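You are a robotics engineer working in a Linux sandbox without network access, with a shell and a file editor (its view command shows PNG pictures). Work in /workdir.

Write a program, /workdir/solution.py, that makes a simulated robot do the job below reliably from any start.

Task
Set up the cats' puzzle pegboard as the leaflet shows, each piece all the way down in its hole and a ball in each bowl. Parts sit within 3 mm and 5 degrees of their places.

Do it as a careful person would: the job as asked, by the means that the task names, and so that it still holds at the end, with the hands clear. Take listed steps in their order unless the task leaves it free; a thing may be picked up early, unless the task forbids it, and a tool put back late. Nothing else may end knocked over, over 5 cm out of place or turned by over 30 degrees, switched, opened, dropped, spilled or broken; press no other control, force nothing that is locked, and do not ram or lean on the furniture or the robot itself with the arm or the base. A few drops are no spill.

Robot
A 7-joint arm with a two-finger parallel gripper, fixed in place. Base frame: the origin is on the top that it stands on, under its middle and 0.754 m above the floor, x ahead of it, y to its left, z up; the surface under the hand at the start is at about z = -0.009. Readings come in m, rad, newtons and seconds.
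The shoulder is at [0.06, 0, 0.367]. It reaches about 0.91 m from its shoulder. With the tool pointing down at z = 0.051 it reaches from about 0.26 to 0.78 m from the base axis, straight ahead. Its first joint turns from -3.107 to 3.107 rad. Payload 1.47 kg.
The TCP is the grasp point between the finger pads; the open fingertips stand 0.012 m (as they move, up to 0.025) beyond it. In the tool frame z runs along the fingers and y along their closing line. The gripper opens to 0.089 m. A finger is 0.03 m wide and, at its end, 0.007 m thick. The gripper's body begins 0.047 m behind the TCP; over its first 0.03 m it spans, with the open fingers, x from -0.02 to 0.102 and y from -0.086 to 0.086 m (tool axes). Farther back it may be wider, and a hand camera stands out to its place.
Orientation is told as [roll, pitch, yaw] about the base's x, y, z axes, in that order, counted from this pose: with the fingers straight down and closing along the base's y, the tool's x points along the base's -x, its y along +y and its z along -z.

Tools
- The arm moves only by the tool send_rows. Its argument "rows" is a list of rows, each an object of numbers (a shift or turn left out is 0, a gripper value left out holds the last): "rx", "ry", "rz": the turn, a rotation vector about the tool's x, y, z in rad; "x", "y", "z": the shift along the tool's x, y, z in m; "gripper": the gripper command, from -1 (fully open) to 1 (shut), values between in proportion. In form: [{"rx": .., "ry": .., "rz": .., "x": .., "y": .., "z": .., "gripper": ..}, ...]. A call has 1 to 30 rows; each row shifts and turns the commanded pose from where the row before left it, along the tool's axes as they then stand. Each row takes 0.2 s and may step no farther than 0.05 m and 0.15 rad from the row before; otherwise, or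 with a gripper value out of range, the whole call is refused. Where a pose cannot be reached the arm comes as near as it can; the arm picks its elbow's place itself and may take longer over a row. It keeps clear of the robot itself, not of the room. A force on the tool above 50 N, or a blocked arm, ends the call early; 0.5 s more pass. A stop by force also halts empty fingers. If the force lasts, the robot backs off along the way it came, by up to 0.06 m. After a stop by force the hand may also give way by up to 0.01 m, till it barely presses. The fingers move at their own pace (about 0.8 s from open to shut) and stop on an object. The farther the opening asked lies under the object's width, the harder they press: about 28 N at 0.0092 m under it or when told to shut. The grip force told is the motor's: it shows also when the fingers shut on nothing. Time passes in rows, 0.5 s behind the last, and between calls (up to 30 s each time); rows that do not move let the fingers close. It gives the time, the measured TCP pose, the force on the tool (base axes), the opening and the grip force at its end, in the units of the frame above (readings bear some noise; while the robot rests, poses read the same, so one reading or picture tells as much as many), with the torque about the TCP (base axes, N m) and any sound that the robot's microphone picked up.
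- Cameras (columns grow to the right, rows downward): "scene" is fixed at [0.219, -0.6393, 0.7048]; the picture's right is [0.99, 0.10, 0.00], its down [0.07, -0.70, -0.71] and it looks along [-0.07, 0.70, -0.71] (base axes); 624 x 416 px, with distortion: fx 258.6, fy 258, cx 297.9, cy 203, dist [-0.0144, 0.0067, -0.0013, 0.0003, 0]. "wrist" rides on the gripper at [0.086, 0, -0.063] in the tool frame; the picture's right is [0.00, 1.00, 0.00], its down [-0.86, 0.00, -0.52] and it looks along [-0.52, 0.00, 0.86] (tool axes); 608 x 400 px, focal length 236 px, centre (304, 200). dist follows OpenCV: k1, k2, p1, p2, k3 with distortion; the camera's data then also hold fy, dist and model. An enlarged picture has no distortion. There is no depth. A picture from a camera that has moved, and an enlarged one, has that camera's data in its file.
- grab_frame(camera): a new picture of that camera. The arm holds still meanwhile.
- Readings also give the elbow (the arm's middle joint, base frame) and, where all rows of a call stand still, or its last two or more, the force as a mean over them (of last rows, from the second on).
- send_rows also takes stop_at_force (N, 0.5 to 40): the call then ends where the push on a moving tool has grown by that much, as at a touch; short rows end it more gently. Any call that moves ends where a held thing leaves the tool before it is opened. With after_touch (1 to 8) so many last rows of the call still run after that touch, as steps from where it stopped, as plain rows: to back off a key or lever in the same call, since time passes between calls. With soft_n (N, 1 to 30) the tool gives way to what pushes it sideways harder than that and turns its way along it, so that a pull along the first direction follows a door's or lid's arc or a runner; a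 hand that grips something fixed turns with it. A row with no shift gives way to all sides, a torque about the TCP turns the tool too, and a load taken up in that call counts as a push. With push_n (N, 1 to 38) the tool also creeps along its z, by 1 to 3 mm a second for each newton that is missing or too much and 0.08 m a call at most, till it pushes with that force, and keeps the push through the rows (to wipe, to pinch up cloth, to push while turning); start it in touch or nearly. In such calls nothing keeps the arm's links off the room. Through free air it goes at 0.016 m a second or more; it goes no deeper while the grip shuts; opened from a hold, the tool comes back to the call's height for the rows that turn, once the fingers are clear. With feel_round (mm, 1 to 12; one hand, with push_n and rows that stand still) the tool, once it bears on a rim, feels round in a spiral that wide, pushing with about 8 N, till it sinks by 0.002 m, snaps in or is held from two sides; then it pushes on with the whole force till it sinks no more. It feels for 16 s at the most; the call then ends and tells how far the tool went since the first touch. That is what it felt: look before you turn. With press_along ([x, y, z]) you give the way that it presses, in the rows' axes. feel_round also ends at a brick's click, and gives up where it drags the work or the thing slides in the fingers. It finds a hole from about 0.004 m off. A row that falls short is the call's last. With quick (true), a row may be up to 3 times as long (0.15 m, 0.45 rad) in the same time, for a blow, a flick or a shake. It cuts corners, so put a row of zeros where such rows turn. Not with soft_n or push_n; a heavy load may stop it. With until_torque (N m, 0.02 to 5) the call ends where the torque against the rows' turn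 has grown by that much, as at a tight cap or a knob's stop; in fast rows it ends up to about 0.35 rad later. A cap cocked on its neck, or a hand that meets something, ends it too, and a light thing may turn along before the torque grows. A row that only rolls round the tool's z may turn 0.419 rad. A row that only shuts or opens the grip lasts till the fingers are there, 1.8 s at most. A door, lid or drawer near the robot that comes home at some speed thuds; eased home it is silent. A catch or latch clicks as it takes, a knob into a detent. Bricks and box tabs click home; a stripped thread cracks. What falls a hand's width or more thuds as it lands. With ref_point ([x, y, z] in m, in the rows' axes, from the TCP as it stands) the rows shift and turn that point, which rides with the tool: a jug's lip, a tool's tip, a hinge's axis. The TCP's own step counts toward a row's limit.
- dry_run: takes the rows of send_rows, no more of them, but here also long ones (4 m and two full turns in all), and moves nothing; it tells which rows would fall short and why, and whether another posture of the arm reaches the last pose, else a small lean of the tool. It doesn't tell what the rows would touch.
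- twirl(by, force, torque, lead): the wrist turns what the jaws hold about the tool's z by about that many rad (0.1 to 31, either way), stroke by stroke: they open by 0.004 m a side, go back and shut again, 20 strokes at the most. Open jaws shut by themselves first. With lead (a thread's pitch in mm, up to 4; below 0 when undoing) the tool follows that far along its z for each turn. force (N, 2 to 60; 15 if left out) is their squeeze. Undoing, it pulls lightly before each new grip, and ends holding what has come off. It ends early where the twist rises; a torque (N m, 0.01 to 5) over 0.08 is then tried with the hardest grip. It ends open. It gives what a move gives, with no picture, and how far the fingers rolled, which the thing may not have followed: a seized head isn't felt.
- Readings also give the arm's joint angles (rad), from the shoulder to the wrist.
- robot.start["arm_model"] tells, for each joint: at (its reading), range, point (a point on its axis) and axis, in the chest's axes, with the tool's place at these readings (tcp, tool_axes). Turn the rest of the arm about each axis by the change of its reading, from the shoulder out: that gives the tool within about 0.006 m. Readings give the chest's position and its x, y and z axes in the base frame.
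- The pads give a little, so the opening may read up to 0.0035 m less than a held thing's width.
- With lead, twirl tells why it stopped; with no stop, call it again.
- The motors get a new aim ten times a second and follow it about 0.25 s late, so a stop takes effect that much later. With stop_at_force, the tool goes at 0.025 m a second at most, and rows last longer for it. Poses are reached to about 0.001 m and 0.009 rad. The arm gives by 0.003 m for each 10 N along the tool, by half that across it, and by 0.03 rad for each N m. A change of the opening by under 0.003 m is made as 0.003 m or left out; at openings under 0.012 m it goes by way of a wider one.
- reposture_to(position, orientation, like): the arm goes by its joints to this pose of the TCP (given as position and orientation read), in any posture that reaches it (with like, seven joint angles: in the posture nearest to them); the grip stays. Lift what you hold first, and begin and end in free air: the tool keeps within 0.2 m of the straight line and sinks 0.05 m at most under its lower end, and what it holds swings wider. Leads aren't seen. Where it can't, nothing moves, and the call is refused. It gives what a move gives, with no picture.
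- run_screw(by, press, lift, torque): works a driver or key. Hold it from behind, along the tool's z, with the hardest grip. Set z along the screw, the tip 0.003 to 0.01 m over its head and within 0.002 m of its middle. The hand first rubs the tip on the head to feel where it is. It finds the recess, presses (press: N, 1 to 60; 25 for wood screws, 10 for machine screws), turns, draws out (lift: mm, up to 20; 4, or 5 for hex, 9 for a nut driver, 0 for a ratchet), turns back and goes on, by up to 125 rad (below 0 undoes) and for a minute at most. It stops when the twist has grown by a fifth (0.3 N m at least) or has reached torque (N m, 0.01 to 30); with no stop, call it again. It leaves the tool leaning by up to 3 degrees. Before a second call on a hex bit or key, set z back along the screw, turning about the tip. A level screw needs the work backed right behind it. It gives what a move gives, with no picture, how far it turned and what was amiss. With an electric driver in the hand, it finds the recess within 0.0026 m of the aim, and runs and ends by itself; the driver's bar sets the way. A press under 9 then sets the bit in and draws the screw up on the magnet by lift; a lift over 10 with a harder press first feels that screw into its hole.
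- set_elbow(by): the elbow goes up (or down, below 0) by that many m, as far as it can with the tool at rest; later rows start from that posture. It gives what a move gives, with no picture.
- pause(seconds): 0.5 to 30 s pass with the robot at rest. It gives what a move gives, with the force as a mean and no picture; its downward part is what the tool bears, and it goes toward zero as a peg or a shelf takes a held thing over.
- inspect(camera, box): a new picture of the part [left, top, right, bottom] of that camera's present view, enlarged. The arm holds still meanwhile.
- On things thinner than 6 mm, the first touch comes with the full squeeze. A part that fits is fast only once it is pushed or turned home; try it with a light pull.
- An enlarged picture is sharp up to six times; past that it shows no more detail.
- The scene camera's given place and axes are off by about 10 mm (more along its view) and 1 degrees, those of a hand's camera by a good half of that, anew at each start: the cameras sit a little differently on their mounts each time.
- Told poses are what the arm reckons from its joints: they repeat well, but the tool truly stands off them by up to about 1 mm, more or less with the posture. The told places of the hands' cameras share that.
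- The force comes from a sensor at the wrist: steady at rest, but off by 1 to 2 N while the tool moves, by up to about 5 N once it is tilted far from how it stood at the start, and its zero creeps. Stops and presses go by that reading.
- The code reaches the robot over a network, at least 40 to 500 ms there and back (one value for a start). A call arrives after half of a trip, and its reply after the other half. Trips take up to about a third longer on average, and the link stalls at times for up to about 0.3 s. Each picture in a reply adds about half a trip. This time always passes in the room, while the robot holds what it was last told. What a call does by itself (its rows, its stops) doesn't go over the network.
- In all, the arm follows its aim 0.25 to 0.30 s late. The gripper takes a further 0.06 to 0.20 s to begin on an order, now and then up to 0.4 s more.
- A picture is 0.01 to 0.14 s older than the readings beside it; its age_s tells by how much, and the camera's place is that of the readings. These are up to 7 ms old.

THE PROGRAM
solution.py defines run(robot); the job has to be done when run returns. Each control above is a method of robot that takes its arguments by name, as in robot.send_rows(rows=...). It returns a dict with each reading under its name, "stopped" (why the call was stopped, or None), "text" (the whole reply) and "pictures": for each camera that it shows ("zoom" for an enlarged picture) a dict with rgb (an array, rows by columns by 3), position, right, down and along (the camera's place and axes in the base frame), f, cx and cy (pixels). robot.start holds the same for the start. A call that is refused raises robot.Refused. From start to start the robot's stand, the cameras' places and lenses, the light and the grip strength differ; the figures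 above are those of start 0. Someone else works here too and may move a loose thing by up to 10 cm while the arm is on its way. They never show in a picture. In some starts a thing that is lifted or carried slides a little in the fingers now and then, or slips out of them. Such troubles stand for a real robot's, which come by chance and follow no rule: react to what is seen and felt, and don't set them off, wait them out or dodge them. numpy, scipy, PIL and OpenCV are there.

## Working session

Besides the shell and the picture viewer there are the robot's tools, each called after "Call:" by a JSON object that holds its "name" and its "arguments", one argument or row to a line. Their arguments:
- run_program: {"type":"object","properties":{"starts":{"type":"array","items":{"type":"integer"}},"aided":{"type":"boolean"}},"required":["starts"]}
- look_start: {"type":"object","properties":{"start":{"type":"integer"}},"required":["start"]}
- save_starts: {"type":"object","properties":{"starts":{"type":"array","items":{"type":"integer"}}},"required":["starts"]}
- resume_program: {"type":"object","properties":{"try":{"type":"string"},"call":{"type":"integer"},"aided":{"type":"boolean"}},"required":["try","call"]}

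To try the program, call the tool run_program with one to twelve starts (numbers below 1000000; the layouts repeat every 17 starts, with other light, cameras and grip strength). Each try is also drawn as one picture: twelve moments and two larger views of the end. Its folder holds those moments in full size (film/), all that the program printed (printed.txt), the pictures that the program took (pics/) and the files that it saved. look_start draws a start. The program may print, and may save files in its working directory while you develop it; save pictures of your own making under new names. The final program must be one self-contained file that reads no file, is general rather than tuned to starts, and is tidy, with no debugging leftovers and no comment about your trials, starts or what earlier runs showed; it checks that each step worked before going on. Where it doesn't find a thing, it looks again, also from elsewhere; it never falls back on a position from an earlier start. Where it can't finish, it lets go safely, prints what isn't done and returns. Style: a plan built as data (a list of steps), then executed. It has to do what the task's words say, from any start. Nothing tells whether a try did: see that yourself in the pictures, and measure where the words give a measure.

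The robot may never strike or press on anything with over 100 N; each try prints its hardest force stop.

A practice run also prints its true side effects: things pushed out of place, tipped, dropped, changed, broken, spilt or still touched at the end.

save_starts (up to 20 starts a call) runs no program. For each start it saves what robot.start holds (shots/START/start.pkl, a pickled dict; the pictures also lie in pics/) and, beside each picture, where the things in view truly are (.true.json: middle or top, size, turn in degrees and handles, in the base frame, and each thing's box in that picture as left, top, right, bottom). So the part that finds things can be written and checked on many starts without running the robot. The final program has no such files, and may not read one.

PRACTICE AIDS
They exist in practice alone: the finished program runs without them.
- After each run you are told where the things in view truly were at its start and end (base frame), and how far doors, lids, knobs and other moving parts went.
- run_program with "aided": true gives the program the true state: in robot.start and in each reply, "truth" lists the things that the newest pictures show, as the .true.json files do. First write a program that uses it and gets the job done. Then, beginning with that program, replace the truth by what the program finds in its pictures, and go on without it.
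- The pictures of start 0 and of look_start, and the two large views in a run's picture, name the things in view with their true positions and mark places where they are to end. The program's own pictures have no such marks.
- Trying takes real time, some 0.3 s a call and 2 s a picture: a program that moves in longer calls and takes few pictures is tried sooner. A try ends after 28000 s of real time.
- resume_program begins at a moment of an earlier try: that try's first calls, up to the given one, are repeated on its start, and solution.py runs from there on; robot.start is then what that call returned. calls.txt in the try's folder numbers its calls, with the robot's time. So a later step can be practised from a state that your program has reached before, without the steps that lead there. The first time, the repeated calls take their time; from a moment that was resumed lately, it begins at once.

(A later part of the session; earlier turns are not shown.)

Call:
{"name": "run_program", "arguments": {
  "starts": [40001,40002,40003,40004,40005,40006,40007,40008,40009,40010,40011,40012],
  "aided": true
}}

```text
start 40001: the program ran to its end; ended at 638 s after 424 calls; force stops 0; side effects: none; picture: runs/037_start40001/film.png
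truly, at the start (base frame, m): wavy rib middle [0.549, 0.051, 0.023], turned -132.0 degrees; wavy rib middle [0.176, -0.367, 0.023], turned -132.0 degrees; short cone middle [0.067, -0.189, 0.025], turned -132.0 degrees; short cone middle [0.027, -0.234, 0.025], turned -132.0 degrees; short cone middle [-0.013, -0.278, 0.025], turned -132.0 degrees; paw bowl middle [0.462, 0.059, 0.026], turned -132.0 degrees; paw bowl middle [0.479, 0.146, 0.026], turned -132.0 degrees; paw bowl middle [0.563, 0.173, 0.026], turned -132.0 degrees; arched tunnel middle [0.127, -0.323, 0.033], turned -132.0 degrees; tall cone middle [0.114, -0.231, 0.037], turned -132.0 degrees; tall cone middle [0.074, -0.275, 0.037], turned -132.0 degrees; tall cone middle [0.034, -0.32, 0.037], turned -132.0 degrees; toadstool peg middle [0.404, 0.107, 0.033], turned -132.0 degrees; rattle ball middle [0.379, 0.169, 0.019], turned -132.0 degrees; rattle ball middle [0.42, 0.215, 0.019], turned -132.0 degrees; rattle ball middle [0.461, 0.262, 0.019], turned -132.0 degrees
truly, at the end (base frame, m): wavy rib middle [0.325, 0.011, 0.027], turned -134.0 degrees; wavy rib middle [0.328, -0.102, 0.027], turned -44.0 degrees; short cone middle [0.217, -0.217, 0.029], turned -83.0 degrees; short cone middle [0.272, -0.159, 0.029], turned -10.0 degrees; short cone middle [0.329, -0.158, 0.029], turned -133.0 degrees; paw bowl middle [0.411, -0.015, 0.03], turned -143.0 degrees; paw bowl middle [0.469, -0.07, 0.03], turned -160.0 degrees; paw bowl middle [0.413, -0.128, 0.03], turned -171.0 degrees; arched tunnel middle [0.187, -0.133, 0.037], turned -134.0 degrees; tall cone middle [0.275, -0.273, 0.041], turned -108.0 degrees; tall cone middle [0.33, -0.215, 0.041], turned -69.0 degrees; tall cone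 middle [0.273, -0.216, 0.041], turned -98.0 degrees; toadstool peg middle [0.355, -0.073, 0.037], turned -118.0 degrees; rattle ball middle [0.411, -0.015, 0.038], turned -157.0 degrees; rattle ball middle [0.469, -0.07, 0.038], turned -172.0 degrees; rattle ball middle [0.413, -0.128, 0.038], turned 176.0 degrees
[424] PRINT All 16 pieces sit where the leaflet shows them.

start 40002: the program ran to its end; ended at 605 s after 414 calls; force stops 0; side effects: none; picture: runs/037_start40002/film.png
truly, at the start (base frame, m): wavy rib middle [0.318, -0.738, 0.02], turned 141.0 degrees; wavy rib middle [-0.115, -0.382, 0.02], turned 141.0 degrees; short cone middle [0.058, -0.266, 0.022], turned 141.0 degrees; short cone middle [0.012, -0.228, 0.022], turned 141.0 degrees; short cone middle [-0.034, -0.19, 0.022], turned 141.0 degrees; paw bowl middle [0.322, -0.651, 0.023], turned 141.0 degrees; paw bowl middle [0.409, -0.664, 0.023], turned 141.0 degrees; paw bowl middle [0.44, -0.747, 0.023], turned 141.0 degrees; arched tunnel middle [-0.074, -0.332, 0.03], turned 141.0 degrees; tall cone middle [0.018, -0.315, 0.034], turned 141.0 degrees; tall cone middle [-0.028, -0.277, 0.034], turned 141.0 degrees; tall cone middle [-0.074, -0.239, 0.034], turned 141.0 degrees; toadstool peg middle [0.367, -0.591, 0.03], turned 141.0 degrees; rattle ball middle [0.429, -0.564, 0.016], turned 141.0 degrees; rattle ball middle [0.477, -0.603, 0.016], turned 141.0 degrees; rattle ball middle [0.525, -0.642, 0.016], turned 141.0 degrees
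truly, at the end (base frame, m): wavy rib middle [0.181, -0.496, 0.024], turned 50.0 degrees; wavy rib middle [0.293, -0.485, 0.024], turned 141.0 degrees; short cone middle [0.119, -0.445, 0.026], turned -166.0 degrees; short cone middle [0.124, -0.501, 0.026], turned -155.0 degrees; short cone middle [0.057, -0.394, 0.026], turned 167.0 degrees; paw bowl middle [0.273, -0.572, 0.027], turned 139.0 degrees; paw bowl middle [0.222, -0.634, 0.027], turned 126.0 degrees; paw bowl middle [0.161, -0.583, 0.027], turned 108.0 degrees; arched tunnel middle [0.139, -0.358, 0.034], turned 141.0 degrees; tall cone middle [0.062, -0.451, 0.038], turned 164.0 degrees; tall cone middle [0.068, -0.507, 0.038], turned 128.0 degrees; tall cone middle [0.006, -0.456, 0.038], turned 105.0 degrees; toadstool peg middle [0.211, -0.521, 0.034], turned 174.0 degrees; rattle ball middle [0.273, -0.572, 0.035], turned 129.0 degrees; rattle ball middle [0.222, -0.634, 0.035], turned 162.0 degrees; rattle ball middle [0.161, -0.583, 0.035], turned 103.0 degrees
[414] PRINT All 16 pieces sit where the leaflet shows them.

start 40003: the program ran to its end; ended at 1017 s after 574 calls; force stops 0; side effects: none; picture: runs/037_start40003/film.png
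truly, at the start (base frame, m): wavy rib middle [0.407, 0.359, 0.025], turned -94.0 degrees; wavy rib middle [0.368, -0.199, 0.025], turned -94.0 degrees; short cone middle [0.172, -0.126, 0.027], turned -94.0 degrees; short cone middle [0.168, -0.186, 0.027], turned -94.0 degrees; short cone middle [0.164, -0.245, 0.027], turned -94.0 degrees; paw bowl middle [0.333, 0.312, 0.028], turned -94.0 degrees; paw bowl middle [0.293, 0.391, 0.028], turned -94.0 degrees; paw bowl middle [0.344, 0.464, 0.028], turned -94.0 degrees; arched tunnel middle [0.303, -0.195, 0.035], turned -94.0 degrees; tall cone middle [0.235, -0.13, 0.039], turned -94.0 degrees; tall cone middle [0.231, -0.19, 0.039], turned -94.0 degrees; tall cone middle [0.227, -0.25, 0.039], turned -94.0 degrees; toadstool peg middle [0.258, 0.314, 0.035], turned -94.0 degrees; rattle ball middle [0.2, 0.348, 0.021], turned -94.0 degrees; rattle ball middle [0.205, 0.41, 0.021], turned -94.0 degrees; rattle ball middle [0.209, 0.472, 0.021], turned -94.0 degrees
truly, at the end (base frame, m): wavy rib middle [0.26, 0.196, 0.029], turned -97.0 degrees; wavy rib middle [0.329, 0.106, 0.029], turned -7.0 degrees; short cone middle [0.308, -0.053, 0.031], turned -57.0 degrees; short cone middle [0.319, 0.026, 0.031], turned -58.0 degrees; short cone middle [0.363, 0.061, 0.031], turned 161.0 degrees; paw bowl middle [0.344, 0.225, 0.032], turned -107.0 degrees; paw bowl middle [0.424, 0.215, 0.032], turned -118.0 degrees; paw bowl middle [0.413, 0.135, 0.032], turned 124.0 degrees; arched tunnel middle [0.234, -0.003, 0.039], turned -97.0 degrees; tall cone middle [0.388, -0.063, 0.043], turned -68.0 degrees; tall cone middle [0.353, -0.018, 0.043], turned -64.0 degrees; tall cone middle [0.398, 0.016, 0.043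], turned -34.0 degrees; toadstool peg middle [0.334, 0.145, 0.039], turned -80.0 degrees; rattle ball middle [0.344, 0.225, 0.04], turned -125.0 degrees; rattle ball middle [0.413, 0.135, 0.04], turned -143.0 degrees; rattle ball middle [0.424, 0.215, 0.04], turned -156.0 degrees
[248] PRINT The short cone: it is not in the fingers.
[461] PRINT The paw bowl: it is not in the fingers.
[574] PRINT All 16 pieces sit where the leaflet shows them.

start 40004: the program ran to its end; ended at 693 s after 448 calls; force stops 0; side effects: none; picture: runs/037_start40004/film.png
truly, at the start (base frame, m): wavy rib middle [0.383, 0.281, 0.021], turned -91.0 degrees; wavy rib middle [0.376, -0.279, 0.021], turned -91.0 degrees; short cone middle [0.177, -0.216, 0.023], turned -91.0 degrees; short cone middle [0.176, -0.276, 0.023], turned -91.0 degrees; short cone middle [0.175, -0.336, 0.023], turned -91.0 degrees; paw bowl middle [0.312, 0.23, 0.024], turned -91.0 degrees; paw bowl middle [0.268, 0.307, 0.024], turned -91.0 degrees; paw bowl middle [0.314, 0.382, 0.024], turned -91.0 degrees; arched tunnel middle [0.311, -0.278, 0.031], turned -91.0 degrees; tall cone middle [0.24, -0.217, 0.035], turned -91.0 degrees; tall cone middle [0.239, -0.277, 0.035], turned -91.0 degrees; tall cone middle [0.238, -0.337, 0.035], turned -91.0 degrees; toadstool peg middle [0.237, 0.228, 0.031], turned -91.0 degrees; rattle ball middle [0.178, 0.259, 0.017], turned -91.0 degrees; rattle ball middle [0.179, 0.321, 0.017], turned -91.0 degrees; rattle ball middle [0.179, 0.383, 0.017], turned -91.0 degrees
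truly, at the end (base frame, m): wavy rib middle [0.324, 0.021, 0.026], turned 179.0 degrees; wavy rib middle [0.246, 0.102, 0.026], turned 89.0 degrees; short cone middle [0.321, -0.139, 0.028], turned -27.0 degrees; short cone middle [0.322, -0.059, 0.028], turned -37.0 degrees; short cone middle [0.363, -0.02, 0.028], turned -82.0 degrees; paw bowl middle [0.326, 0.141, 0.029], turned -104.0 degrees; paw bowl middle [0.406, 0.139, 0.029], turned -125.0 degrees; paw bowl middle [0.405, 0.059, 0.029], turned -123.0 degrees; arched tunnel middle [0.241, -0.097, 0.036], turned -91.0 degrees; tall cone middle [0.361, -0.099, 0.04], turned -59.0 degrees; tall cone middle [0.403, -0.06, 0.04], turned -44.0 degrees; tall cone middle [0.401, -0.14, 0.04], turned -36.0 degrees; toadstool peg middle [0.325, 0.061, 0.036], turned -71.0 degrees; rattle ball middle [0.326, 0.141, 0.036], turned -130.0 degrees; rattle ball middle [0.405, 0.059, 0.036], turned -150.0 degrees; rattle ball middle [0.406, 0.139, 0.036], turned -138.0 degrees
[100] PRINT The wavy rib: it is not in the fingers.
[448] PRINT All 16 pieces sit where the leaflet shows them.

start 40005: the program ran to its end; ended at 534 s after 387 calls; force stops 0; side effects: none; picture: runs/037_start40005/film.png
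truly, at the start (base frame, m): wavy rib middle [0.742, -0.389, 0.022], turned 175.0 degrees; wavy rib middle [0.184, -0.34, 0.022], turned 175.0 degrees; short cone middle [0.262, -0.146, 0.024], turned 175.0 degrees; short cone middle [0.202, -0.14, 0.024], turned 175.0 degrees; short cone middle [0.142, -0.135, 0.024], turned 175.0 degrees; paw bowl middle [0.696, -0.314, 0.025], turned 175.0 degrees; paw bowl middle [0.776, -0.276, 0.025], turned 175.0 degrees; paw bowl middle [0.848, -0.328, 0.025], turned 175.0 degrees; arched tunnel middle [0.19, -0.275, 0.032], turned 175.0 degrees; tall cone middle [0.256, -0.208, 0.036], turned 175.0 degrees; tall cone middle [0.196, -0.203, 0.036], turned 175.0 degrees; tall cone middle [0.136, -0.198, 0.036], turned 175.0 degrees; toadstool peg middle [0.7, -0.239, 0.032], turned 175.0 degrees; rattle ball middle [0.735, -0.182, 0.018], turned 175.0 degrees; rattle ball middle [0.797, -0.188, 0.018], turned 175.0 degrees; rattle ball middle [0.859, -0.193, 0.018], turned 175.0 degrees
truly, at the end (base frame, m): wavy rib middle [0.492, -0.266, 0.027], turned 85.0 degrees; wavy rib middle [0.579, -0.194, 0.027], turned 175.0 degrees; short cone middle [0.449, -0.303, 0.029], turned -157.0 degrees; short cone middle [0.412, -0.259, 0.029], turned -163.0 degrees; short cone middle [0.332, -0.253, 0.029], turned -152.0 degrees; paw bowl middle [0.611, -0.277, 0.03], turned 175.0 degrees; paw bowl middle [0.605, -0.356, 0.03], turned 162.0 degrees; paw bowl middle [0.525, -0.349, 0.03], turned 175.0 degrees; arched tunnel middle [0.38, -0.176, 0.037], turned 175.0 degrees; tall cone middle [0.369, -0.296, 0.041], turned 163.0 degrees; tall cone middle [0.405, -0.339, 0.041], turned -174.0 degrees; tall cone middle [0.325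, -0.332, 0.041], turned 162.0 degrees; toadstool peg middle [0.532, -0.27, 0.037], turned -164.0 degrees; rattle ball middle [0.611, -0.277, 0.037], turned 56.0 degrees; rattle ball middle [0.605, -0.356, 0.037], turned 157.0 degrees; rattle ball middle [0.525, -0.349, 0.037], turned 128.0 degrees
[387] PRINT All 16 pieces sit where the leaflet shows them.

start 40006: the program ran to its end; ended at 686 s after 425 calls; force stops 0; side effects: none; picture: runs/037_start40006/film.png
truly, at the start (base frame, m): wavy rib middle [0.406, 0.37, 0.026], turned -94.0 degrees; wavy rib middle [0.367, -0.189, 0.026], turned -94.0 degrees; short cone middle [0.172, -0.115, 0.028], turned -94.0 degrees; short cone middle [0.168, -0.175, 0.028], turned -94.0 degrees; short cone middle [0.163, -0.234, 0.028], turned -94.0 degrees; paw bowl middle [0.333, 0.323, 0.029], turned -94.0 degrees; paw bowl middle [0.293, 0.402, 0.029], turned -94.0 degrees; paw bowl middle [0.344, 0.475, 0.029], turned -94.0 degrees; arched tunnel middle [0.302, -0.184, 0.036], turned -94.0 degrees; tall cone middle [0.235, -0.119, 0.04], turned -94.0 degrees; tall cone middle [0.23, -0.179, 0.04], turned -94.0 degrees; tall cone middle [0.226, -0.239, 0.04], turned -94.0 degrees; toadstool peg middle [0.258, 0.325, 0.036], turned -94.0 degrees; rattle ball middle [0.2, 0.359, 0.022], turned -94.0 degrees; rattle ball middle [0.205, 0.421, 0.022], turned -94.0 degrees; rattle ball middle [0.209, 0.483, 0.022], turned -94.0 degrees
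truly, at the end (base frame, m): wavy rib middle [0.258, 0.201, 0.031], turned -95.0 degrees; wavy rib middle [0.331, 0.115, 0.031], turned -5.0 degrees; short cone middle [0.317, -0.045, 0.033], turned -89.0 degrees; short cone middle [0.324, 0.035, 0.033], turned -59.0 degrees; short cone middle [0.367, 0.071, 0.033], turned 60.0 degrees; paw bowl middle [0.341, 0.234, 0.034], turned -105.0 degrees; paw bowl middle [0.421, 0.227, 0.034], turned -122.0 degrees; paw bowl middle [0.414, 0.147, 0.034], turned -130.0 degrees; arched tunnel middle [0.241, 0.002, 0.041], turned -95.0 degrees; tall cone middle [0.397, -0.052, 0.045], turned -84.0 degrees; tall cone middle [0.36, -0.009, 0.045], turned -50.0 degrees; tall cone middle [0.404, 0.028, 0.045], turned -35.0 degrees; toadstool peg middle [0.334, 0.154, 0.041], turned -63.0 degrees; rattle ball middle [0.414, 0.147, 0.041], turned 157.0 degrees; rattle ball middle [0.421, 0.227, 0.041], turned -133.0 degrees; rattle ball middle [0.341, 0.234, 0.041], turned -99.0 degrees
[425] PRINT All 16 pieces sit where the leaflet shows them.

start 40007: the program ran to its end; ended at 646 s after 430 calls; force stops 0; side effects: none; picture: runs/037_start40007/film.png
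truly, at the start (base frame, m): wavy rib middle [0.477, 0.042, 0.022], turned -123.0 degrees; wavy rib middle [0.169, -0.425, 0.022], turned -123.0 degrees; short cone middle [0.035, -0.265, 0.024], turned -123.0 degrees; short cone middle [0.002, -0.315, 0.024], turned -123.0 degrees; short cone middle [-0.031, -0.365, 0.024], turned -123.0 degrees; paw bowl middle [0.39, 0.037, 0.025], turned -123.0 degrees; paw bowl middle [0.395, 0.126, 0.025], turned -123.0 degrees; paw bowl middle [0.474, 0.164, 0.025], turned -123.0 degrees; arched tunnel middle [0.115, -0.389, 0.032], turned -123.0 degrees; tall cone middle [0.088, -0.3, 0.036], turned -123.0 degrees; tall cone middle [0.055, -0.35, 0.036], turned -123.0 degrees; tall cone middle [0.022, -0.4, 0.036], turned -123.0 degrees; toadstool peg middle [0.326, 0.076, 0.032], turned -123.0 degrees; rattle ball middle [0.292, 0.134, 0.019], turned -123.0 degrees; rattle ball middle [0.327, 0.186, 0.019], turned -123.0 degrees; rattle ball middle [0.361, 0.238, 0.019], turned -123.0 degrees
truly, at the end (base frame, m): wavy rib middle [0.251, -0.12, 0.027], turned 147.0 degrees; wavy rib middle [0.228, -0.009, 0.027], turned 57.0 degrees; short cone middle [0.207, -0.187, 0.029], turned -50.0 degrees; short cone middle [0.262, -0.175, 0.029], turned -109.0 degrees; short cone middle [0.163, -0.253, 0.029], turned -73.0 degrees; paw bowl middle [0.34, -0.131, 0.03], turned -140.0 degrees; paw bowl middle [0.384, -0.064, 0.03], turned -155.0 degrees; paw bowl middle [0.317, -0.02, 0.03], turned -149.0 degrees; arched tunnel middle [0.118, -0.176, 0.037], turned -124.0 degrees; tall cone middle [0.274, -0.231, 0.041], turned -71.0 degrees; tall cone middle [0.218, -0.242, 0.041], turned -75.0 degrees; tall cone middle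 [0.23, -0.297, 0.041], turned -103.0 degrees; toadstool peg middle [0.274, -0.087, 0.037], turned -88.0 degrees; rattle ball middle [0.317, -0.02, 0.038], turned -158.0 degrees; rattle ball middle [0.34, -0.131, 0.038], turned 180.0 degrees; rattle ball middle [0.384, -0.064, 0.038], turned 170.0 degrees
[430] PRINT All 16 pieces sit where the leaflet shows them.

start 40008: the program ran to its end; ended at 618 s after 428 calls; force stops 0; side effects: none; picture: runs/037_start40008/film.png
truly, at the start (base frame, m): wavy rib middle [0.435, 0.193, 0.023], turned -104.0 degrees; wavy rib middle [0.296, -0.349, 0.023], turned -104.0 degrees; short cone middle [0.117, -0.242, 0.025], turned -104.0 degrees; short cone middle [0.103, -0.3, 0.025], turned -104.0 degrees; short cone middle [0.088, -0.358, 0.025], turned -104.0 degrees; paw bowl middle [0.354, 0.16, 0.026], turned -104.0 degrees; paw bowl middle [0.329, 0.245, 0.026], turned -104.0 degrees; paw bowl middle [0.391, 0.308, 0.026], turned -104.0 degrees; arched tunnel middle [0.233, -0.333, 0.033], turned -104.0 degrees; tall cone middle [0.178, -0.257, 0.037], turned -104.0 degrees; tall cone middle [0.164, -0.315, 0.037], turned -104.0 degrees; tall cone middle [0.149, -0.374, 0.037], turned -104.0 degrees; toadstool peg middle [0.28, 0.176, 0.033], turned -104.0 degrees; rattle ball middle [0.23, 0.22, 0.019], turned -104.0 degrees; rattle ball middle [0.245, 0.28, 0.019], turned -104.0 degrees; rattle ball middle [0.26, 0.34, 0.019], turned -104.0 degrees
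truly, at the end (base frame, m): wavy rib middle [0.274, -0.034, 0.028], turned 166.0 degrees; wavy rib middle [0.216, 0.063, 0.028], turned 76.0 degrees; short cone middle [0.234, -0.189, 0.03], turned -46.0 degrees; short cone middle [0.254, -0.111, 0.03], turned 128.0 degrees; short cone middle [0.303, -0.082, 0.03], turned -69.0 degrees; paw bowl middle [0.381, 0.063, 0.031], turned -122.0 degrees; paw bowl middle [0.304, 0.082, 0.031], turned -128.0 degrees; paw bowl middle [0.361, -0.015, 0.031], turned -135.0 degrees; arched tunnel middle [0.167, -0.131, 0.038], turned -104.0 degrees; tall cone middle [0.283, -0.16, 0.042], turned -45.0 degrees; tall cone middle [0.331, -0.131, 0.042], turned 68.0 degrees; tall cone middle [0.312, -0.209, 0.042], turned -67.0 degrees; toadstool peg middle [0.283, 0.005, 0.038], turned -67.0 degrees; rattle ball middle [0.304, 0.082, 0.038], turned -138.0 degrees; rattle ball middle [0.361, -0.015, 0.038], turned -145.0 degrees; rattle ball middle [0.381, 0.063, 0.038], turned -131.0 degrees
[122] PRINT The tall cone: it is not in the fingers.
[428] PRINT All 16 pieces sit where the leaflet shows them.

start 40009: the program ran to its end; ended at 754 s after 453 calls; force stops 0; side effects: none; picture: runs/037_start40009/film.png
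truly, at the start (base frame, m): wavy rib middle [0.687, -0.458, 0.025], turned 172.0 degrees; wavy rib middle [0.133, -0.377, 0.025], turned 172.0 degrees; short cone middle [0.221, -0.188, 0.027], turned 172.0 degrees; short cone middle [0.162, -0.179, 0.027], turned 172.0 degrees; short cone middle [0.103, -0.17, 0.027], turned 172.0 degrees; paw bowl middle [0.646, -0.381, 0.028], turned 172.0 degrees; paw bowl middle [0.727, -0.348, 0.028], turned 172.0 degrees; paw bowl middle [0.796, -0.403, 0.028], turned 172.0 degrees; arched tunnel middle [0.142, -0.313, 0.035], turned 172.0 degrees; tall cone middle [0.212, -0.25, 0.039], turned 172.0 degrees; tall cone middle [0.153, -0.241, 0.039], turned 172.0 degrees; tall cone middle [0.093, -0.233, 0.039], turned 172.0 degrees; toadstool peg middle [0.654, -0.307, 0.035], turned 172.0 degrees; rattle ball middle [0.692, -0.252, 0.021], turned 172.0 degrees; rattle ball middle [0.753, -0.261, 0.021], turned 172.0 degrees; rattle ball middle [0.815, -0.27, 0.021], turned 172.0 degrees
truly, at the end (base frame, m): wavy rib middle [0.445, -0.322, 0.029], turned 82.0 degrees; wavy rib middle [0.535, -0.254, 0.029], turned 172.0 degrees; short cone middle [0.4, -0.356, 0.031], turned -169.0 degrees; short cone middle [0.365, -0.31, 0.031], turned -129.0 degrees; short cone middle [0.287, -0.298, 0.031], turned -150.0 degrees; paw bowl middle [0.563, -0.339, 0.032], turned 171.0 degrees; paw bowl middle [0.552, -0.418, 0.032], turned 160.0 degrees; paw bowl middle [0.472, -0.407, 0.032], turned 140.0 degrees; arched tunnel middle [0.337, -0.225, 0.039], turned 172.0 degrees; tall cone middle [0.321, -0.344, 0.043], turned 162.0 degrees; tall cone middle [0.275, -0.378, 0.043], turned 135.0 degrees; tall cone middle [0.354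, -0.389, 0.043], turned 140.0 degrees; toadstool peg middle [0.484, -0.327, 0.039], turned -169.0 degrees; rattle ball middle [0.563, -0.339, 0.04], turned 146.0 degrees; rattle ball middle [0.552, -0.418, 0.04], turned 170.0 degrees; rattle ball middle [0.472, -0.407, 0.04], turned -62.0 degrees
[294] PRINT The toadstool peg: it is not where it was seen.
[453] PRINT All 16 pieces sit where the leaflet shows them.

start 40010: the program ran to its end; ended at 1054 s after 578 calls; force stops 0; side effects: none; picture: runs/037_start40010/film.png
truly, at the start (base frame, m): wavy rib middle [0.476, 0.029, 0.027], turned -124.0 degrees; wavy rib middle [0.164, -0.436, 0.027], turned -124.0 degrees; short cone middle [0.031, -0.274, 0.029], turned -124.0 degrees; short cone middle [-0.002, -0.324, 0.029], turned -124.0 degrees; short cone middle [-0.035, -0.374, 0.029], turned -124.0 degrees; paw bowl middle [0.389, 0.025, 0.03], turned -124.0 degrees; paw bowl middle [0.394, 0.113, 0.03], turned -124.0 degrees; paw bowl middle [0.474, 0.151, 0.03], turned -124.0 degrees; arched tunnel middle [0.11, -0.399, 0.037], turned -124.0 degrees; tall cone middle [0.084, -0.309, 0.041], turned -124.0 degrees; tall cone middle [0.05, -0.359, 0.041], turned -124.0 degrees; tall cone middle [0.017, -0.409, 0.041], turned -124.0 degrees; toadstool peg middle [0.325, 0.065, 0.037], turned -124.0 degrees; rattle ball middle [0.292, 0.123, 0.023], turned -124.0 degrees; rattle ball middle [0.327, 0.174, 0.023], turned -124.0 degrees; rattle ball middle [0.361, 0.226, 0.023], turned -124.0 degrees
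truly, at the end (base frame, m): wavy rib middle [0.277, -0.149, 0.031], turned 144.0 degrees; wavy rib middle [0.259, -0.037, 0.031], turned 54.0 degrees; short cone middle [0.231, -0.213, 0.033], turned -96.0 degrees; short cone middle [0.287, -0.205, 0.033], turned -110.0 degrees; short cone middle [0.185, -0.279, 0.033], turned -70.0 degrees; paw bowl middle [0.412, -0.098, 0.034], turned -144.0 degrees; paw bowl middle [0.348, -0.051, 0.034], turned -153.0 degrees; paw bowl middle [0.366, -0.162, 0.034], turned -158.0 degrees; arched tunnel middle [0.143, -0.2, 0.041], turned 54.0 degrees; tall cone middle [0.296, -0.26, 0.045], turned -71.0 degrees; tall cone middle [0.241, -0.269, 0.045], turned -74.0 degrees; tall cone middle [0.25, -0.326, 0.045], turned -103.0 degrees; toadstool peg middle [0.3, -0.116, 0.041], turned -104.0 degrees; rattle ball middle [0.366, -0.162, 0.042], turned -176.0 degrees; rattle ball middle [0.348, -0.051, 0.042], turned -173.0 degrees; rattle ball middle [0.412, -0.098, 0.042], turned -177.0 degrees
[92] PRINT The arched tunnel: it is not in the fingers.
[578] PRINT All 16 pieces sit where the leaflet shows them.

start 40011: the program ran to its end; ended at 731 s after 467 calls; force stops 0; side effects: none; picture: runs/037_start40011/film.png
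truly, at the start (base frame, m): wavy rib middle [0.355, 0.215, 0.027], turned -86.0 degrees; wavy rib middle [0.392, -0.344, 0.027], turned -86.0 degrees; short cone middle [0.188, -0.297, 0.029], turned -86.0 degrees; short cone middle [0.192, -0.357, 0.029], turned -86.0 degrees; short cone middle [0.196, -0.417, 0.029], turned -86.0 degrees; paw bowl middle [0.288, 0.158, 0.03], turned -86.0 degrees; paw bowl middle [0.239, 0.231, 0.03], turned -86.0 degrees; paw bowl middle [0.278, 0.31, 0.03], turned -86.0 degrees; arched tunnel middle [0.327, -0.348, 0.037], turned -86.0 degrees; tall cone middle [0.251, -0.293, 0.041], turned -86.0 degrees; tall cone middle [0.255, -0.353, 0.041], turned -86.0 degrees; tall cone middle [0.259, -0.413, 0.041], turned -86.0 degrees; toadstool peg middle [0.214, 0.15, 0.037], turned -86.0 degrees; rattle ball middle [0.152, 0.176, 0.024], turned -86.0 degrees; rattle ball middle [0.148, 0.238, 0.024], turned -86.0 degrees; rattle ball middle [0.144, 0.3, 0.024], turned -86.0 degrees
truly, at the end (base frame, m): wavy rib middle [0.314, -0.048, 0.032], turned -177.0 degrees; wavy rib middle [0.229, 0.027, 0.032], turned 93.0 degrees; short cone middle [0.356, -0.086, 0.034], turned -65.0 degrees; short cone middle [0.323, -0.208, 0.034], turned -40.0 degrees; short cone middle [0.318, -0.127, 0.034], turned -56.0 degrees; paw bowl middle [0.387, 0.077, 0.035], turned -108.0 degrees; paw bowl middle [0.307, 0.072, 0.035], turned -122.0 degrees; paw bowl middle [0.391, -0.004, 0.035], turned -143.0 degrees; arched tunnel middle [0.24, -0.172, 0.042], turned -87.0 degrees; tall cone middle [0.398, -0.124, 0.046], turned -50.0 degrees; tall cone middle [0.403, -0.204, 0.046], turned -71.0 degrees; tall cone middle [0.36, -0.165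, 0.046], turned -6.0 degrees; toadstool peg middle [0.312, -0.008, 0.042], turned 141.0 degrees; rattle ball middle [0.391, -0.004, 0.043], turned -88.0 degrees; rattle ball middle [0.387, 0.077, 0.043], turned -141.0 degrees; rattle ball middle [0.307, 0.072, 0.043], turned -149.0 degrees
[467] PRINT All 16 pieces sit where the leaflet shows them.

start 40012: the program ran to its end; ended at 641 s after 455 calls; force stops 0; side effects: none; picture: runs/037_start40012/film.png
truly, at the start (base frame, m): wavy rib middle [0.689, -0.46, 0.026], turned 169.0 degrees; wavy rib middle [0.139, -0.356, 0.026], turned 169.0 degrees; short cone middle [0.235, -0.17, 0.028], turned 169.0 degrees; short cone middle [0.176, -0.159, 0.028], turned 169.0 degrees; short cone middle [0.117, -0.148, 0.028], turned 169.0 degrees; paw bowl middle [0.651, -0.381, 0.029], turned 169.0 degrees; paw bowl middle [0.734, -0.351, 0.029], turned 169.0 degrees; paw bowl middle [0.8, -0.41, 0.029], turned 169.0 degrees; arched tunnel middle [0.151, -0.292, 0.036], turned 169.0 degrees; tall cone middle [0.223, -0.232, 0.04], turned 169.0 degrees; tall cone middle [0.164, -0.221, 0.04], turned 169.0 degrees; tall cone middle [0.105, -0.21, 0.04], turned 169.0 degrees; toadstool peg middle [0.662, -0.307, 0.036], turned 169.0 degrees; rattle ball middle [0.702, -0.254, 0.022], turned 169.0 degrees; rattle ball middle [0.763, -0.265, 0.022], turned 169.0 degrees; rattle ball middle [0.824, -0.277, 0.022], turned 169.0 degrees
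truly, at the end (base frame, m): wavy rib middle [0.452, -0.313, 0.031], turned 79.0 degrees; wavy rib middle [0.546, -0.25, 0.031], turned 169.0 degrees; short cone middle [0.405, -0.345, 0.033], turned -161.0 degrees; short cone middle [0.374, -0.299, 0.033], turned -151.0 degrees; short cone middle [0.295, -0.283, 0.033], turned 97.0 degrees; paw bowl middle [0.57, -0.336, 0.034], turned 169.0 degrees; paw bowl middle [0.555, -0.414, 0.034], turned 153.0 degrees; paw bowl middle [0.476, -0.4, 0.034], turned 168.0 degrees; arched tunnel middle [0.349, -0.212, 0.041], turned 169.0 degrees; tall cone middle [0.327, -0.33, 0.045], turned 173.0 degrees; tall cone middle [0.359, -0.378, 0.045], turned 153.0 degrees; tall cone middle [0.28, -0.362, 0.045], turned 173.0 degrees; toadstool peg middle [0.491, -0.321, 0.041], turned -171.0 degrees; rattle ball middle [0.57, -0.336, 0.041], turned -173.0 degrees; rattle ball middle [0.555, -0.414, 0.041], turned 157.0 degrees; rattle ball middle [0.476, -0.4, 0.041], turned 128.0 degrees
[57] PRINT The arched tunnel: it is not in the fingers.
[455] PRINT All 16 pieces sit where the leaflet shows them.
```

```bash
cd /workdir && export OMP_NUM_THREADS=1 OPENBLAS_NUM_THREADS=1 && python dev/check.py 037 2>&1 | tail -40; cat mk.sh; cat dev/tail.py; wc -l src/*.py; grep -c '#DBG' src/*.py
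```

```text
40001 L0 OK  board 36.2mm -2.1deg worst xy/z/deg [0.7 0.3 0.2]  calls 424 setbacks 0 transfers 17 short 1
40002 L1 OK  board 0.3mm -0.1deg worst xy/z/deg [0.7 0.3 0.5]  calls 414 setbacks 0 transfers 16 short 1
40003 L2 OK  board 38.9mm -3.4deg worst xy/z/deg [0.6 0.3 0.4]  calls 574 setbacks 2 transfers 22 short 2
40004 L3 OK  board 44.1mm -0.5deg worst xy/z/deg [0.9 0.7 0.2]  calls 448 setbacks 1 transfers 18 short 1
40005 L4 OK  board 0.3mm -0.0deg worst xy/z/deg [1.  0.7 0.1]  calls 387 setbacks 0 transfers 16 short 0
40006 L5 OK  board 42.3mm -0.9deg worst xy/z/deg [0.6 0.7 0. ]  calls 425 setbacks 0 transfers 17 short 0
40007 L6 OK  board 0.5mm -0.1deg worst xy/z/deg [0.8 0.7 0.5]  calls 430 setbacks 0 transfers 16 short 0
40008 L7 OK  board 0.4mm 0.1deg worst xy/z/deg [0.9 0.7 0.2]  calls 428 setbacks 1 transfers 17 short 1
40009 L8 OK  board 0.4mm 0.1deg worst xy/z/deg [0.9 0.3 0.3]  calls 453 setbacks 1 transfers 18 short 1
40010 L9 OK  board 33.8mm -1.5deg worst xy/z/deg [1.  0.3 0.6]  calls 578 setbacks 1 transfers 21 short 1
40011 L10 OK  board 41.4mm -0.7deg worst xy/z/deg [0.9 0.7 0.1]  calls 467 setbacks 0 transfers 18 short 1
40012 L11 OK  board 0.1mm -0.1deg worst xy/z/deg [1.1 0.7 0.2]  calls 455 setbacks 1 transfers 17 short 3
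#!/bin/sh
cd /workdir; cat src/*.py "$@" dev/tail.py > solution.py


# ---- development recorder
import pickle as _pk, time as _tm, traceback as _tb
np.set_printoptions(suppress=True, linewidth=200)
_KNOWN={'time_s','position','orientation','wrist_force','wrist_torque','finger_gap','finger_force','joint angles','elbow',"joints allow a turn about the tool's z of",'chest position','chest axes','mean force'}
_LOG=[]; _REC=[]
def dbg(*a):
    _LOG.append(f"[{len(_REC)}] "+" ".join(str(x) for x in a))
LAST=[0]
def versus_truth(kind,pose):
    m=apply(pose,kind.middle); T=[t for t in _ROBOT.truth or [] if t['name']==kind.name]
    tilt=np.degrees(np.arccos(min(1,pose[2,2])))*bool(kind.pegs)
    if not T: return f"@{m.round(4)} tilt {tilt:.0f}"
    t=min(T,key=lambda t:norm(t['centre']-m))
    return f"| err {((m-t['centre'])/MM).round(1)} tilt {tilt:.0f}/{t.get('tilt')}"
_print=print
def print(*a):
    dbg("PRINT",*a)
class _Rec:
    def __init__(s,r): s._r=r; s.start=r.start; s.Refused=r.Refused; s.truth=r.start.get('truth')
    def __getattr__(s,n):
        def f(**k):
            try: r=getattr(s._r,n)(**k)
            except s.Refused as e:
                _REC.append((n,k,'refused '+str(e))); raise
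            _REC.append((n,k,r))
            if r.get('pictures'): s.truth=r.get('truth')
            if n in('send_rows','pause','reposture_to','set_elbow'):
                ex=[l[:110] for l in r['text'].split('\n') if l.split(':')[0] not in _KNOWN and 'changed by as much' not in l and 'so far' not in l]
                if ex: dbg('>>',r['time_s'],ex)
            return r
        return f
_run=run
def run(robot):
    global _ROBOT
    t=_tm.time(); c=_tm.process_time(); _ROBOT=_Rec(robot)
    try: _run(_ROBOT)
    except Exception: dbg('CRASH',_tb.format_exc()); _print('CRASH')
    dbg('real',round(_tm.time()-t),'cpu',round(_tm.process_time()-c))
    open('log.txt','w').write('\n'.join(_LOG)+'\n')
    def slim(r):
        if isinstance(r,dict) and r.get('pictures'):
            r=dict(r); r['pictures']={k:{a:(int(b.astype(np.int64).sum()) if a=='rgb' else b) for a,b in v.items()} for k,v in r['pictures'].items()}
        return r
    _pk.dump((slim(robot.start),[(n,k,slim(r)) for n,k,r in _REC]),open('rec.pkl','wb'))
    _print('\n'.join([l[:160] for l in _LOG if 'PRINT' in l][-4:]))
   362 src/10_models.py
   156 src/20_arm.py
   232 src/30_board.py
   236 src/40_pieces.py
   114 src/45_leaflet.py
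   186 src/50_plan.py
   377 src/55_grasp.py
   589 src/60_job.py
  2252 total
src/10_models.py:0
src/20_arm.py:5
src/30_board.py:2
src/40_pieces.py:2
src/45_leaflet.py:0
src/50_plan.py:1
src/55_grasp.py:0
src/60_job.py:19
```

```bash
cd /workdir && cat dev/check.py; cat dev/lint.py; grep -n 'as e\b\|def force\|\.force\b' src/*.py; sed -n 1,30p src/10_models.py
```

```text
"""check.py RUNPREFIX : end state of aided tries against the leaflet"""
import sys,glob,pickle,re,numpy as np
sys.path[:0]=['.','dev']
import solution as S, kit
def fit(T):
    A=[];B=[]
    for k in S.KINDS:
        m=[x+1j*y for kk,x,y in kit.kit(S) if kk is k]; o=[c for n,c in T if n==k.name]
        if len(m)==len(o): A.append(np.mean(m)); B.append(np.mean([c[0]+1j*c[1] for c in o]))
    A=np.array(A);B=np.array(B); a=np.angle(np.sum((B-B.mean())*np.conj(A-A.mean()))); c=B.mean()-A.mean()*np.exp(1j*a)
    return S.frame((c.real,c.imag,0),S.turn(a*S.Z)),np.degrees(a)
def endfit(T):
    A=[];B=[]
    for k in S.KINDS[:-1]:
        m=[p.pose[0,3]+1j*p.pose[1,3] for p in kit.places(S) if p.kind is k]; o=[t[1] for t in T if t[0]==k.name]
        if len(m)==len(o): A.append(np.mean(m)); B.append(np.mean([c[0]+1j*c[1] for c in o]))
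    A=np.array(A);B=np.array(B); a=np.angle(np.sum((B-B.mean())*np.conj(A-A.mean()))); c=B.mean()-A.mean()*np.exp(1j*a)
    return S.frame((c.real,c.imag,0),S.turn(a*S.Z)),np.degrees(a)
def judge(first,last):
    b0,y0=fit(first); board,yaw=endfit(last); bad=[]; worst=[0,0,0]
    for pl in kit.places(S):
        want=(board@pl.pose)[:3,3]; want[2]=np.median([c[2] for n,c in first if n==pl.kind.name])+(.019 if pl.kind is S.BALL else .0043)
        o=[(np.linalg.norm(np.array(c)-want),np.array(c)-want,y) for n,c,y in last if n==pl.kind.name]
        _,d,y=min(o,key=lambda t:t[0]) if o else (0,np.ones(3),0)
        dy=abs((y-yaw-np.degrees(np.arctan2(pl.pose[1,0],pl.pose[0,0]))+90)%180-90)*pl.kind.is_long
        e=[np.hypot(*d[:2])*1e3,abs(d[2])*1e3,dy]
        if pl.kind is S.BALL: ok=e[0]<12 and e[1]<4
        else: ok=e[0]<3 and e[1]<1.3 and dy<5; worst=np.maximum(worst,e) if ok else worst
        if not ok: bad.append(f'{pl} {np.round(e,1)}')
    return ('OK ' if not bad else 'BAD')+f' board {S.norm((board-b0)[:3,3])*1e3:.1f}mm {yaw-y0:.1f}deg worst xy/z/deg {np.round(worst,1)} '+'; '.join(bad[:3])
if __name__=='__main__':
  for run in sorted(glob.glob(f'runs/{sys.argv[1]}_*'),key=lambda r:int(r.split('start')[1])):
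    start,calls=pickle.load(open(run+'/rec.pkl','rb')); log=open(run+'/log.txt').read()
    n0=int(re.search(r'\[(\d+)\] gripped',log)[1]); first=[]; last=[]
    for i,r in enumerate([start]+[c[2] for c in calls]):
        if isinstance(r,dict) and r.get('pictures') and r.get('truth'):
            for t in r['truth']:
                if i<n0 and all(n!=t['name'] or np.linalg.norm(np.subtract(c,t['centre']))>.01 for n,c in first): first.append((t['name'],t['centre']))
            last=[(t['name'],t['centre'],t.get('yaw',0)) for t in r['truth']]
    n=int(run.split('start')[1])
    print(n,f'L{n%17}',judge(first,last),'calls',len(calls),'setbacks',log.count('PRINT The'),'transfers',log.count('] transfer'),'short',log.count('] short'))
import ast,builtins,sys
src=open(sys.argv[1] if len(sys.argv)>1 else '/workdir/solution.py').read(); t=ast.parse(src)
D=set(dir(builtins)); U={}; A=set(); F=[]
for n in ast.walk(t):
    if isinstance(n,ast.Name): (U.setdefault(n.id,n.lineno) if isinstance(n.ctx,ast.Load) else D.add(n.id))
    elif isinstance(n,(ast.FunctionDef,ast.ClassDef)): D.add(n.name); F.append(n.name)
    elif isinstance(n,ast.arg): D.add(n.arg)
    elif isinstance(n,ast.alias): D.add((n.asname or n.name).split('.')[0])
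    elif isinstance(n,ast.ExceptHandler) and n.name: D.add(n.name)
    elif isinstance(n,ast.Attribute): A.add(n.attr)
print('undefined',{k:v for k,v in U.items() if k not in D},'unused',[d for d in D-set(dir(builtins)) if d not in U and d not in A and not d.startswith('_') and d!='run'])
src/20_arm.py:36:    def force(self):
src/20_arm.py:67:        except self.robot.Refused as e:
src/20_arm.py:125:            dbg("haul", (sent / MM).round(1), ((self.pose - start)[:3, 3] / MM).round(1), self.force, self.reading["stopped"])  #DBG
src/20_arm.py:149:        except self.robot.Refused as e:
src/60_job.py:274:        dbg("gripped", self.arm.gap, round(transfer.grasp.width, 4), self.arm.reading["finger_force"], self.arm.force, (apply(inverse(self.arm.pose), tool[:3, 3]) / MM).round(1))  #DBG
src/60_job.py:323:        dbg("   at", np.round([x, y, height, short], 4) / MM, self.arm.force)  #DBG
src/60_job.py:393:            except Setback as e:  #DBG
"""Sets up the cats' puzzle pegboard as its leaflet shows.

The hand camera is calibrated on the board's holes and then reads the leaflet's plan view.
That gives a list of steps, each a set of places to fill. Every piece is found by its colour
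and outline, measured again in the fingers, eased into its hole by touch and checked by sight.
Poses are 4 x 4 matrices in the base frame; lengths are in metres.
"""
import itertools
from collections import Counter
from dataclasses import dataclass, field, replace
from functools import cached_property, lru_cache
from operator import itemgetter

import cv2
import numpy as np
from scipy.ndimage import map_coordinates
from scipy.optimize import least_squares
from scipy.spatial import ConvexHull
from scipy.spatial.transform import Rotation

# ---------------------------------------------------------------- geometry

MM = 0.001
X, Y, Z = np.eye(3)
norm = np.linalg.norm
score_of = itemgetter(0)


def turn(vector):
    return cv2.Rodrigues(np.array(vector, float))[0]
```

```bash
cd /workdir && cat src/20_arm.py; grep -n -B2 -A2 '#DBG' src/60_job.py | sed -n 1,400p | cut -c1-150 | grep -n 'try\|except' 
```

```text
# ---------------------------------------------------------------- moving the arm

LADEN_PACE = 0.025, 0.11


class Setback(Exception):
    """Something did not go as planned; the message says what."""


def grip_command(gap):
    return float(np.clip(1 - 2 * gap / FULL_OPENING, -1, 1))


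class Arm:
    """Moves the tool through poses and keeps track of the pose that is commanded."""

    def __init__(self, robot):
        self.robot = robot
        self.reading = robot.start
        self.goal = self.pose

    @property
    def pose(self):
        rotation = Rotation.from_euler("xyz", self.reading["orientation"]).as_matrix()
        return frame(self.reading["position"], rotation @ POINTING_DOWN)

    @property
    def gap(self):
        return min(max(self.reading["finger_gap"], 0.0), FULL_OPENING)

    @property
    def hand(self):
        return hand_points(round(self.gap / MM))

    @property
    def force(self):
        return np.array(self.reading.get("mean force", self.reading["wrist_force"]))

    @property
    def is_wound_up(self):
        """Whether the shoulder's joints have drifted far against each other."""
        first, _, third = self.reading["joint angles"][:3]
        return max(abs(first - bearing_of(self.pose[:3, 3])), abs(third)) > 1.4

    def rows(self, poses, step, swing):
        """Rows that lead straight from pose to pose, each with the pose at its end."""
        rows, here = [], self.goal
        for pose in poses:
            shift, twist = pose[:3, 3] - here[:3, 3], turn_vector(here[:3, :3].T @ pose[:3, :3])
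            count = int(max(norm(shift) / step, norm(twist) / swing)) + 1
            for _ in range(count):
                change = np.r_[here[:3, :3].T @ shift, twist] / count
                here = nudged(here, change)
                rows.append((dict(zip(("x", "y", "z", "rx", "ry", "rz"), change.tolist())), here))
        return rows

    def can_follow(self, poses, gap=None):
        rows = [row for row, _ in self.rows(poses, 1.0, 1.0)]
        if len(rows) > 30:
            return self.can_follow(poses[::-2][::-1], gap)
        if gap is not None:
            rows[0]["gripper"] = grip_command(gap)
        try:
            text = self.robot.dry_run(rows=rows)["text"]
            if "fall short" in text: dbg("dry", len(rows), text)  #DBG
            return "fall short" not in text
        except self.robot.Refused as e:
            dbg("dry refused", e)  #DBG
            return False

    def follow(self, poses, step=0.04, swing=0.14, **options):
        """Goes through the poses; tells whether the last one was reached without a stop."""
        rows = self.rows(poses, step, swing)
        for first in range(0, len(rows), 30):
            batch = rows[first:first + 30]
            self.reading = self.robot.send_rows(rows=[row for row, _ in batch], **options)
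            self.goal = batch[-1][1]
            distance, angle = apart(self.goal, self.pose)
            if self.reading["stopped"] or distance > 0.002 or angle > 0.02:
                self.goal = self.pose
            if self.reading["stopped"] or distance > 0.005 or angle > 0.04:
                if "as much as" not in str(self.reading["stopped"]): dbg("short", round(distance * 1000, 1), round(angle, 3), self.reading["stopped"])  #DBG
                if "robot's body" in self.reading["text"]:
                    self.edge_out()
                return False
        return True

    def edge_out(self):
        """Moves a little away from the robot's body, close to which the arm will go no other way."""
        outward = shifted(self.goal, 0.004 * outward_of(self.goal))
        self.reading = self.robot.send_rows(rows=[row for row, _ in self.rows([outward], 0.002, 0.1)], stop_at_force=8)
        self.goal = self.pose

    def settle(self, pose, point=(0, 0, 0)):
        """Trims the command until a point of the tool stands about where this pose puts it."""
        for _ in range(3):
            miss = apply(pose, point) - apply(self.pose, point)
            twist = turn_vector(pose[:3, :3] @ self.pose[:3, :3].T)
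            twist *= norm(twist) > 0.011
            if norm(miss * (1, 1, 0.5)) < 0.0008 and not twist.any():
                break
            rotation = turn(0.8 * twist) @ self.goal[:3, :3]
            self.follow([frame(apply(self.goal, point) + 0.8 * miss - rotation @ point, rotation)], 0.005, stop_at_force=6)

    def bear_down(self, rows, **options):
        self.reading = self.robot.send_rows(rows=rows, press_along=(self.goal[:3, :3].T @ -Z).tolist(), **options)
        self.goal = self.pose

    def feel_down(self, scope):
        """Bears down lightly and feels round in a spiral so wide until the tool sinks."""
        self.bear_down([{"x": 0.0}] * 3, push_n=8, feel_round=round(scope / MM))

    def turn_in(self, pose):
        """Bears down lightly while the tool turns slowly to a pose."""
        self.bear_down([row for row, _ in self.rows([pose], 0.003, 0.016)][:30], push_n=6)

    def haul(self, shift):
        """Bears down lightly and drags a load along. The command runs ahead as far as the arm gives, then comes back."""
        start, sent = self.pose, np.zeros(3)
        for easing_off in (False, False, False, True):
            gone = (self.pose - start)[:3, 3] * (1, 1, 0)
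            more = gone - sent if easing_off else shift - gone
            self.bear_down([row for row, _ in self.rows([shifted(self.goal, more)], 0.002, 0.1)], push_n=2, stop_at_force=30)
            sent += more
            dbg("haul", (sent / MM).round(1), ((self.pose - start)[:3, 3] / MM).round(1), self.force, self.reading["stopped"])  #DBG
            if self.reading["stopped"]:
                return

    def grip(self, gap):
        self.reading = self.robot.send_rows(rows=[{"gripper": grip_command(gap)}] + [{"x": 0.0}] * 3)

    def open_to(self, gap):
        if abs(self.gap - gap) > 0.0015:
            self.grip(gap)

    def raise_elbow(self):
        try:
            self.reading = self.robot.set_elbow(by=0.2)
        except self.robot.Refused:
            return
        self.goal = self.pose

    def unwind(self, pose):
        """Goes by the joints to a pose in free air, with the elbow up and the wrist untwisted."""
        like = [float(bearing_of(pose[:3, 3])), -0.4, 0.0, 2.5, 0.0, 1.0, float(posture(pose)[2])]
        orientation = Rotation.from_matrix(pose[:3, :3] @ POINTING_DOWN).as_euler("xyz")
        try:
            self.reading = self.robot.reposture_to(position=pose[:3, 3].tolist(), orientation=orientation.tolist(), like=like)
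        except self.robot.Refused as e:
            dbg("unwind refused", e)  #DBG
            return False
        arrived = apart(pose, self.pose)[0] < 0.005
        self.goal = pose if arrived else self.pose
        return arrived


77:393:            except Setback as e:  #DBG
80:396-            except Setback:
96:584-    except (Setback, robot.Refused, ValueError, cv2.error) as reason:
```

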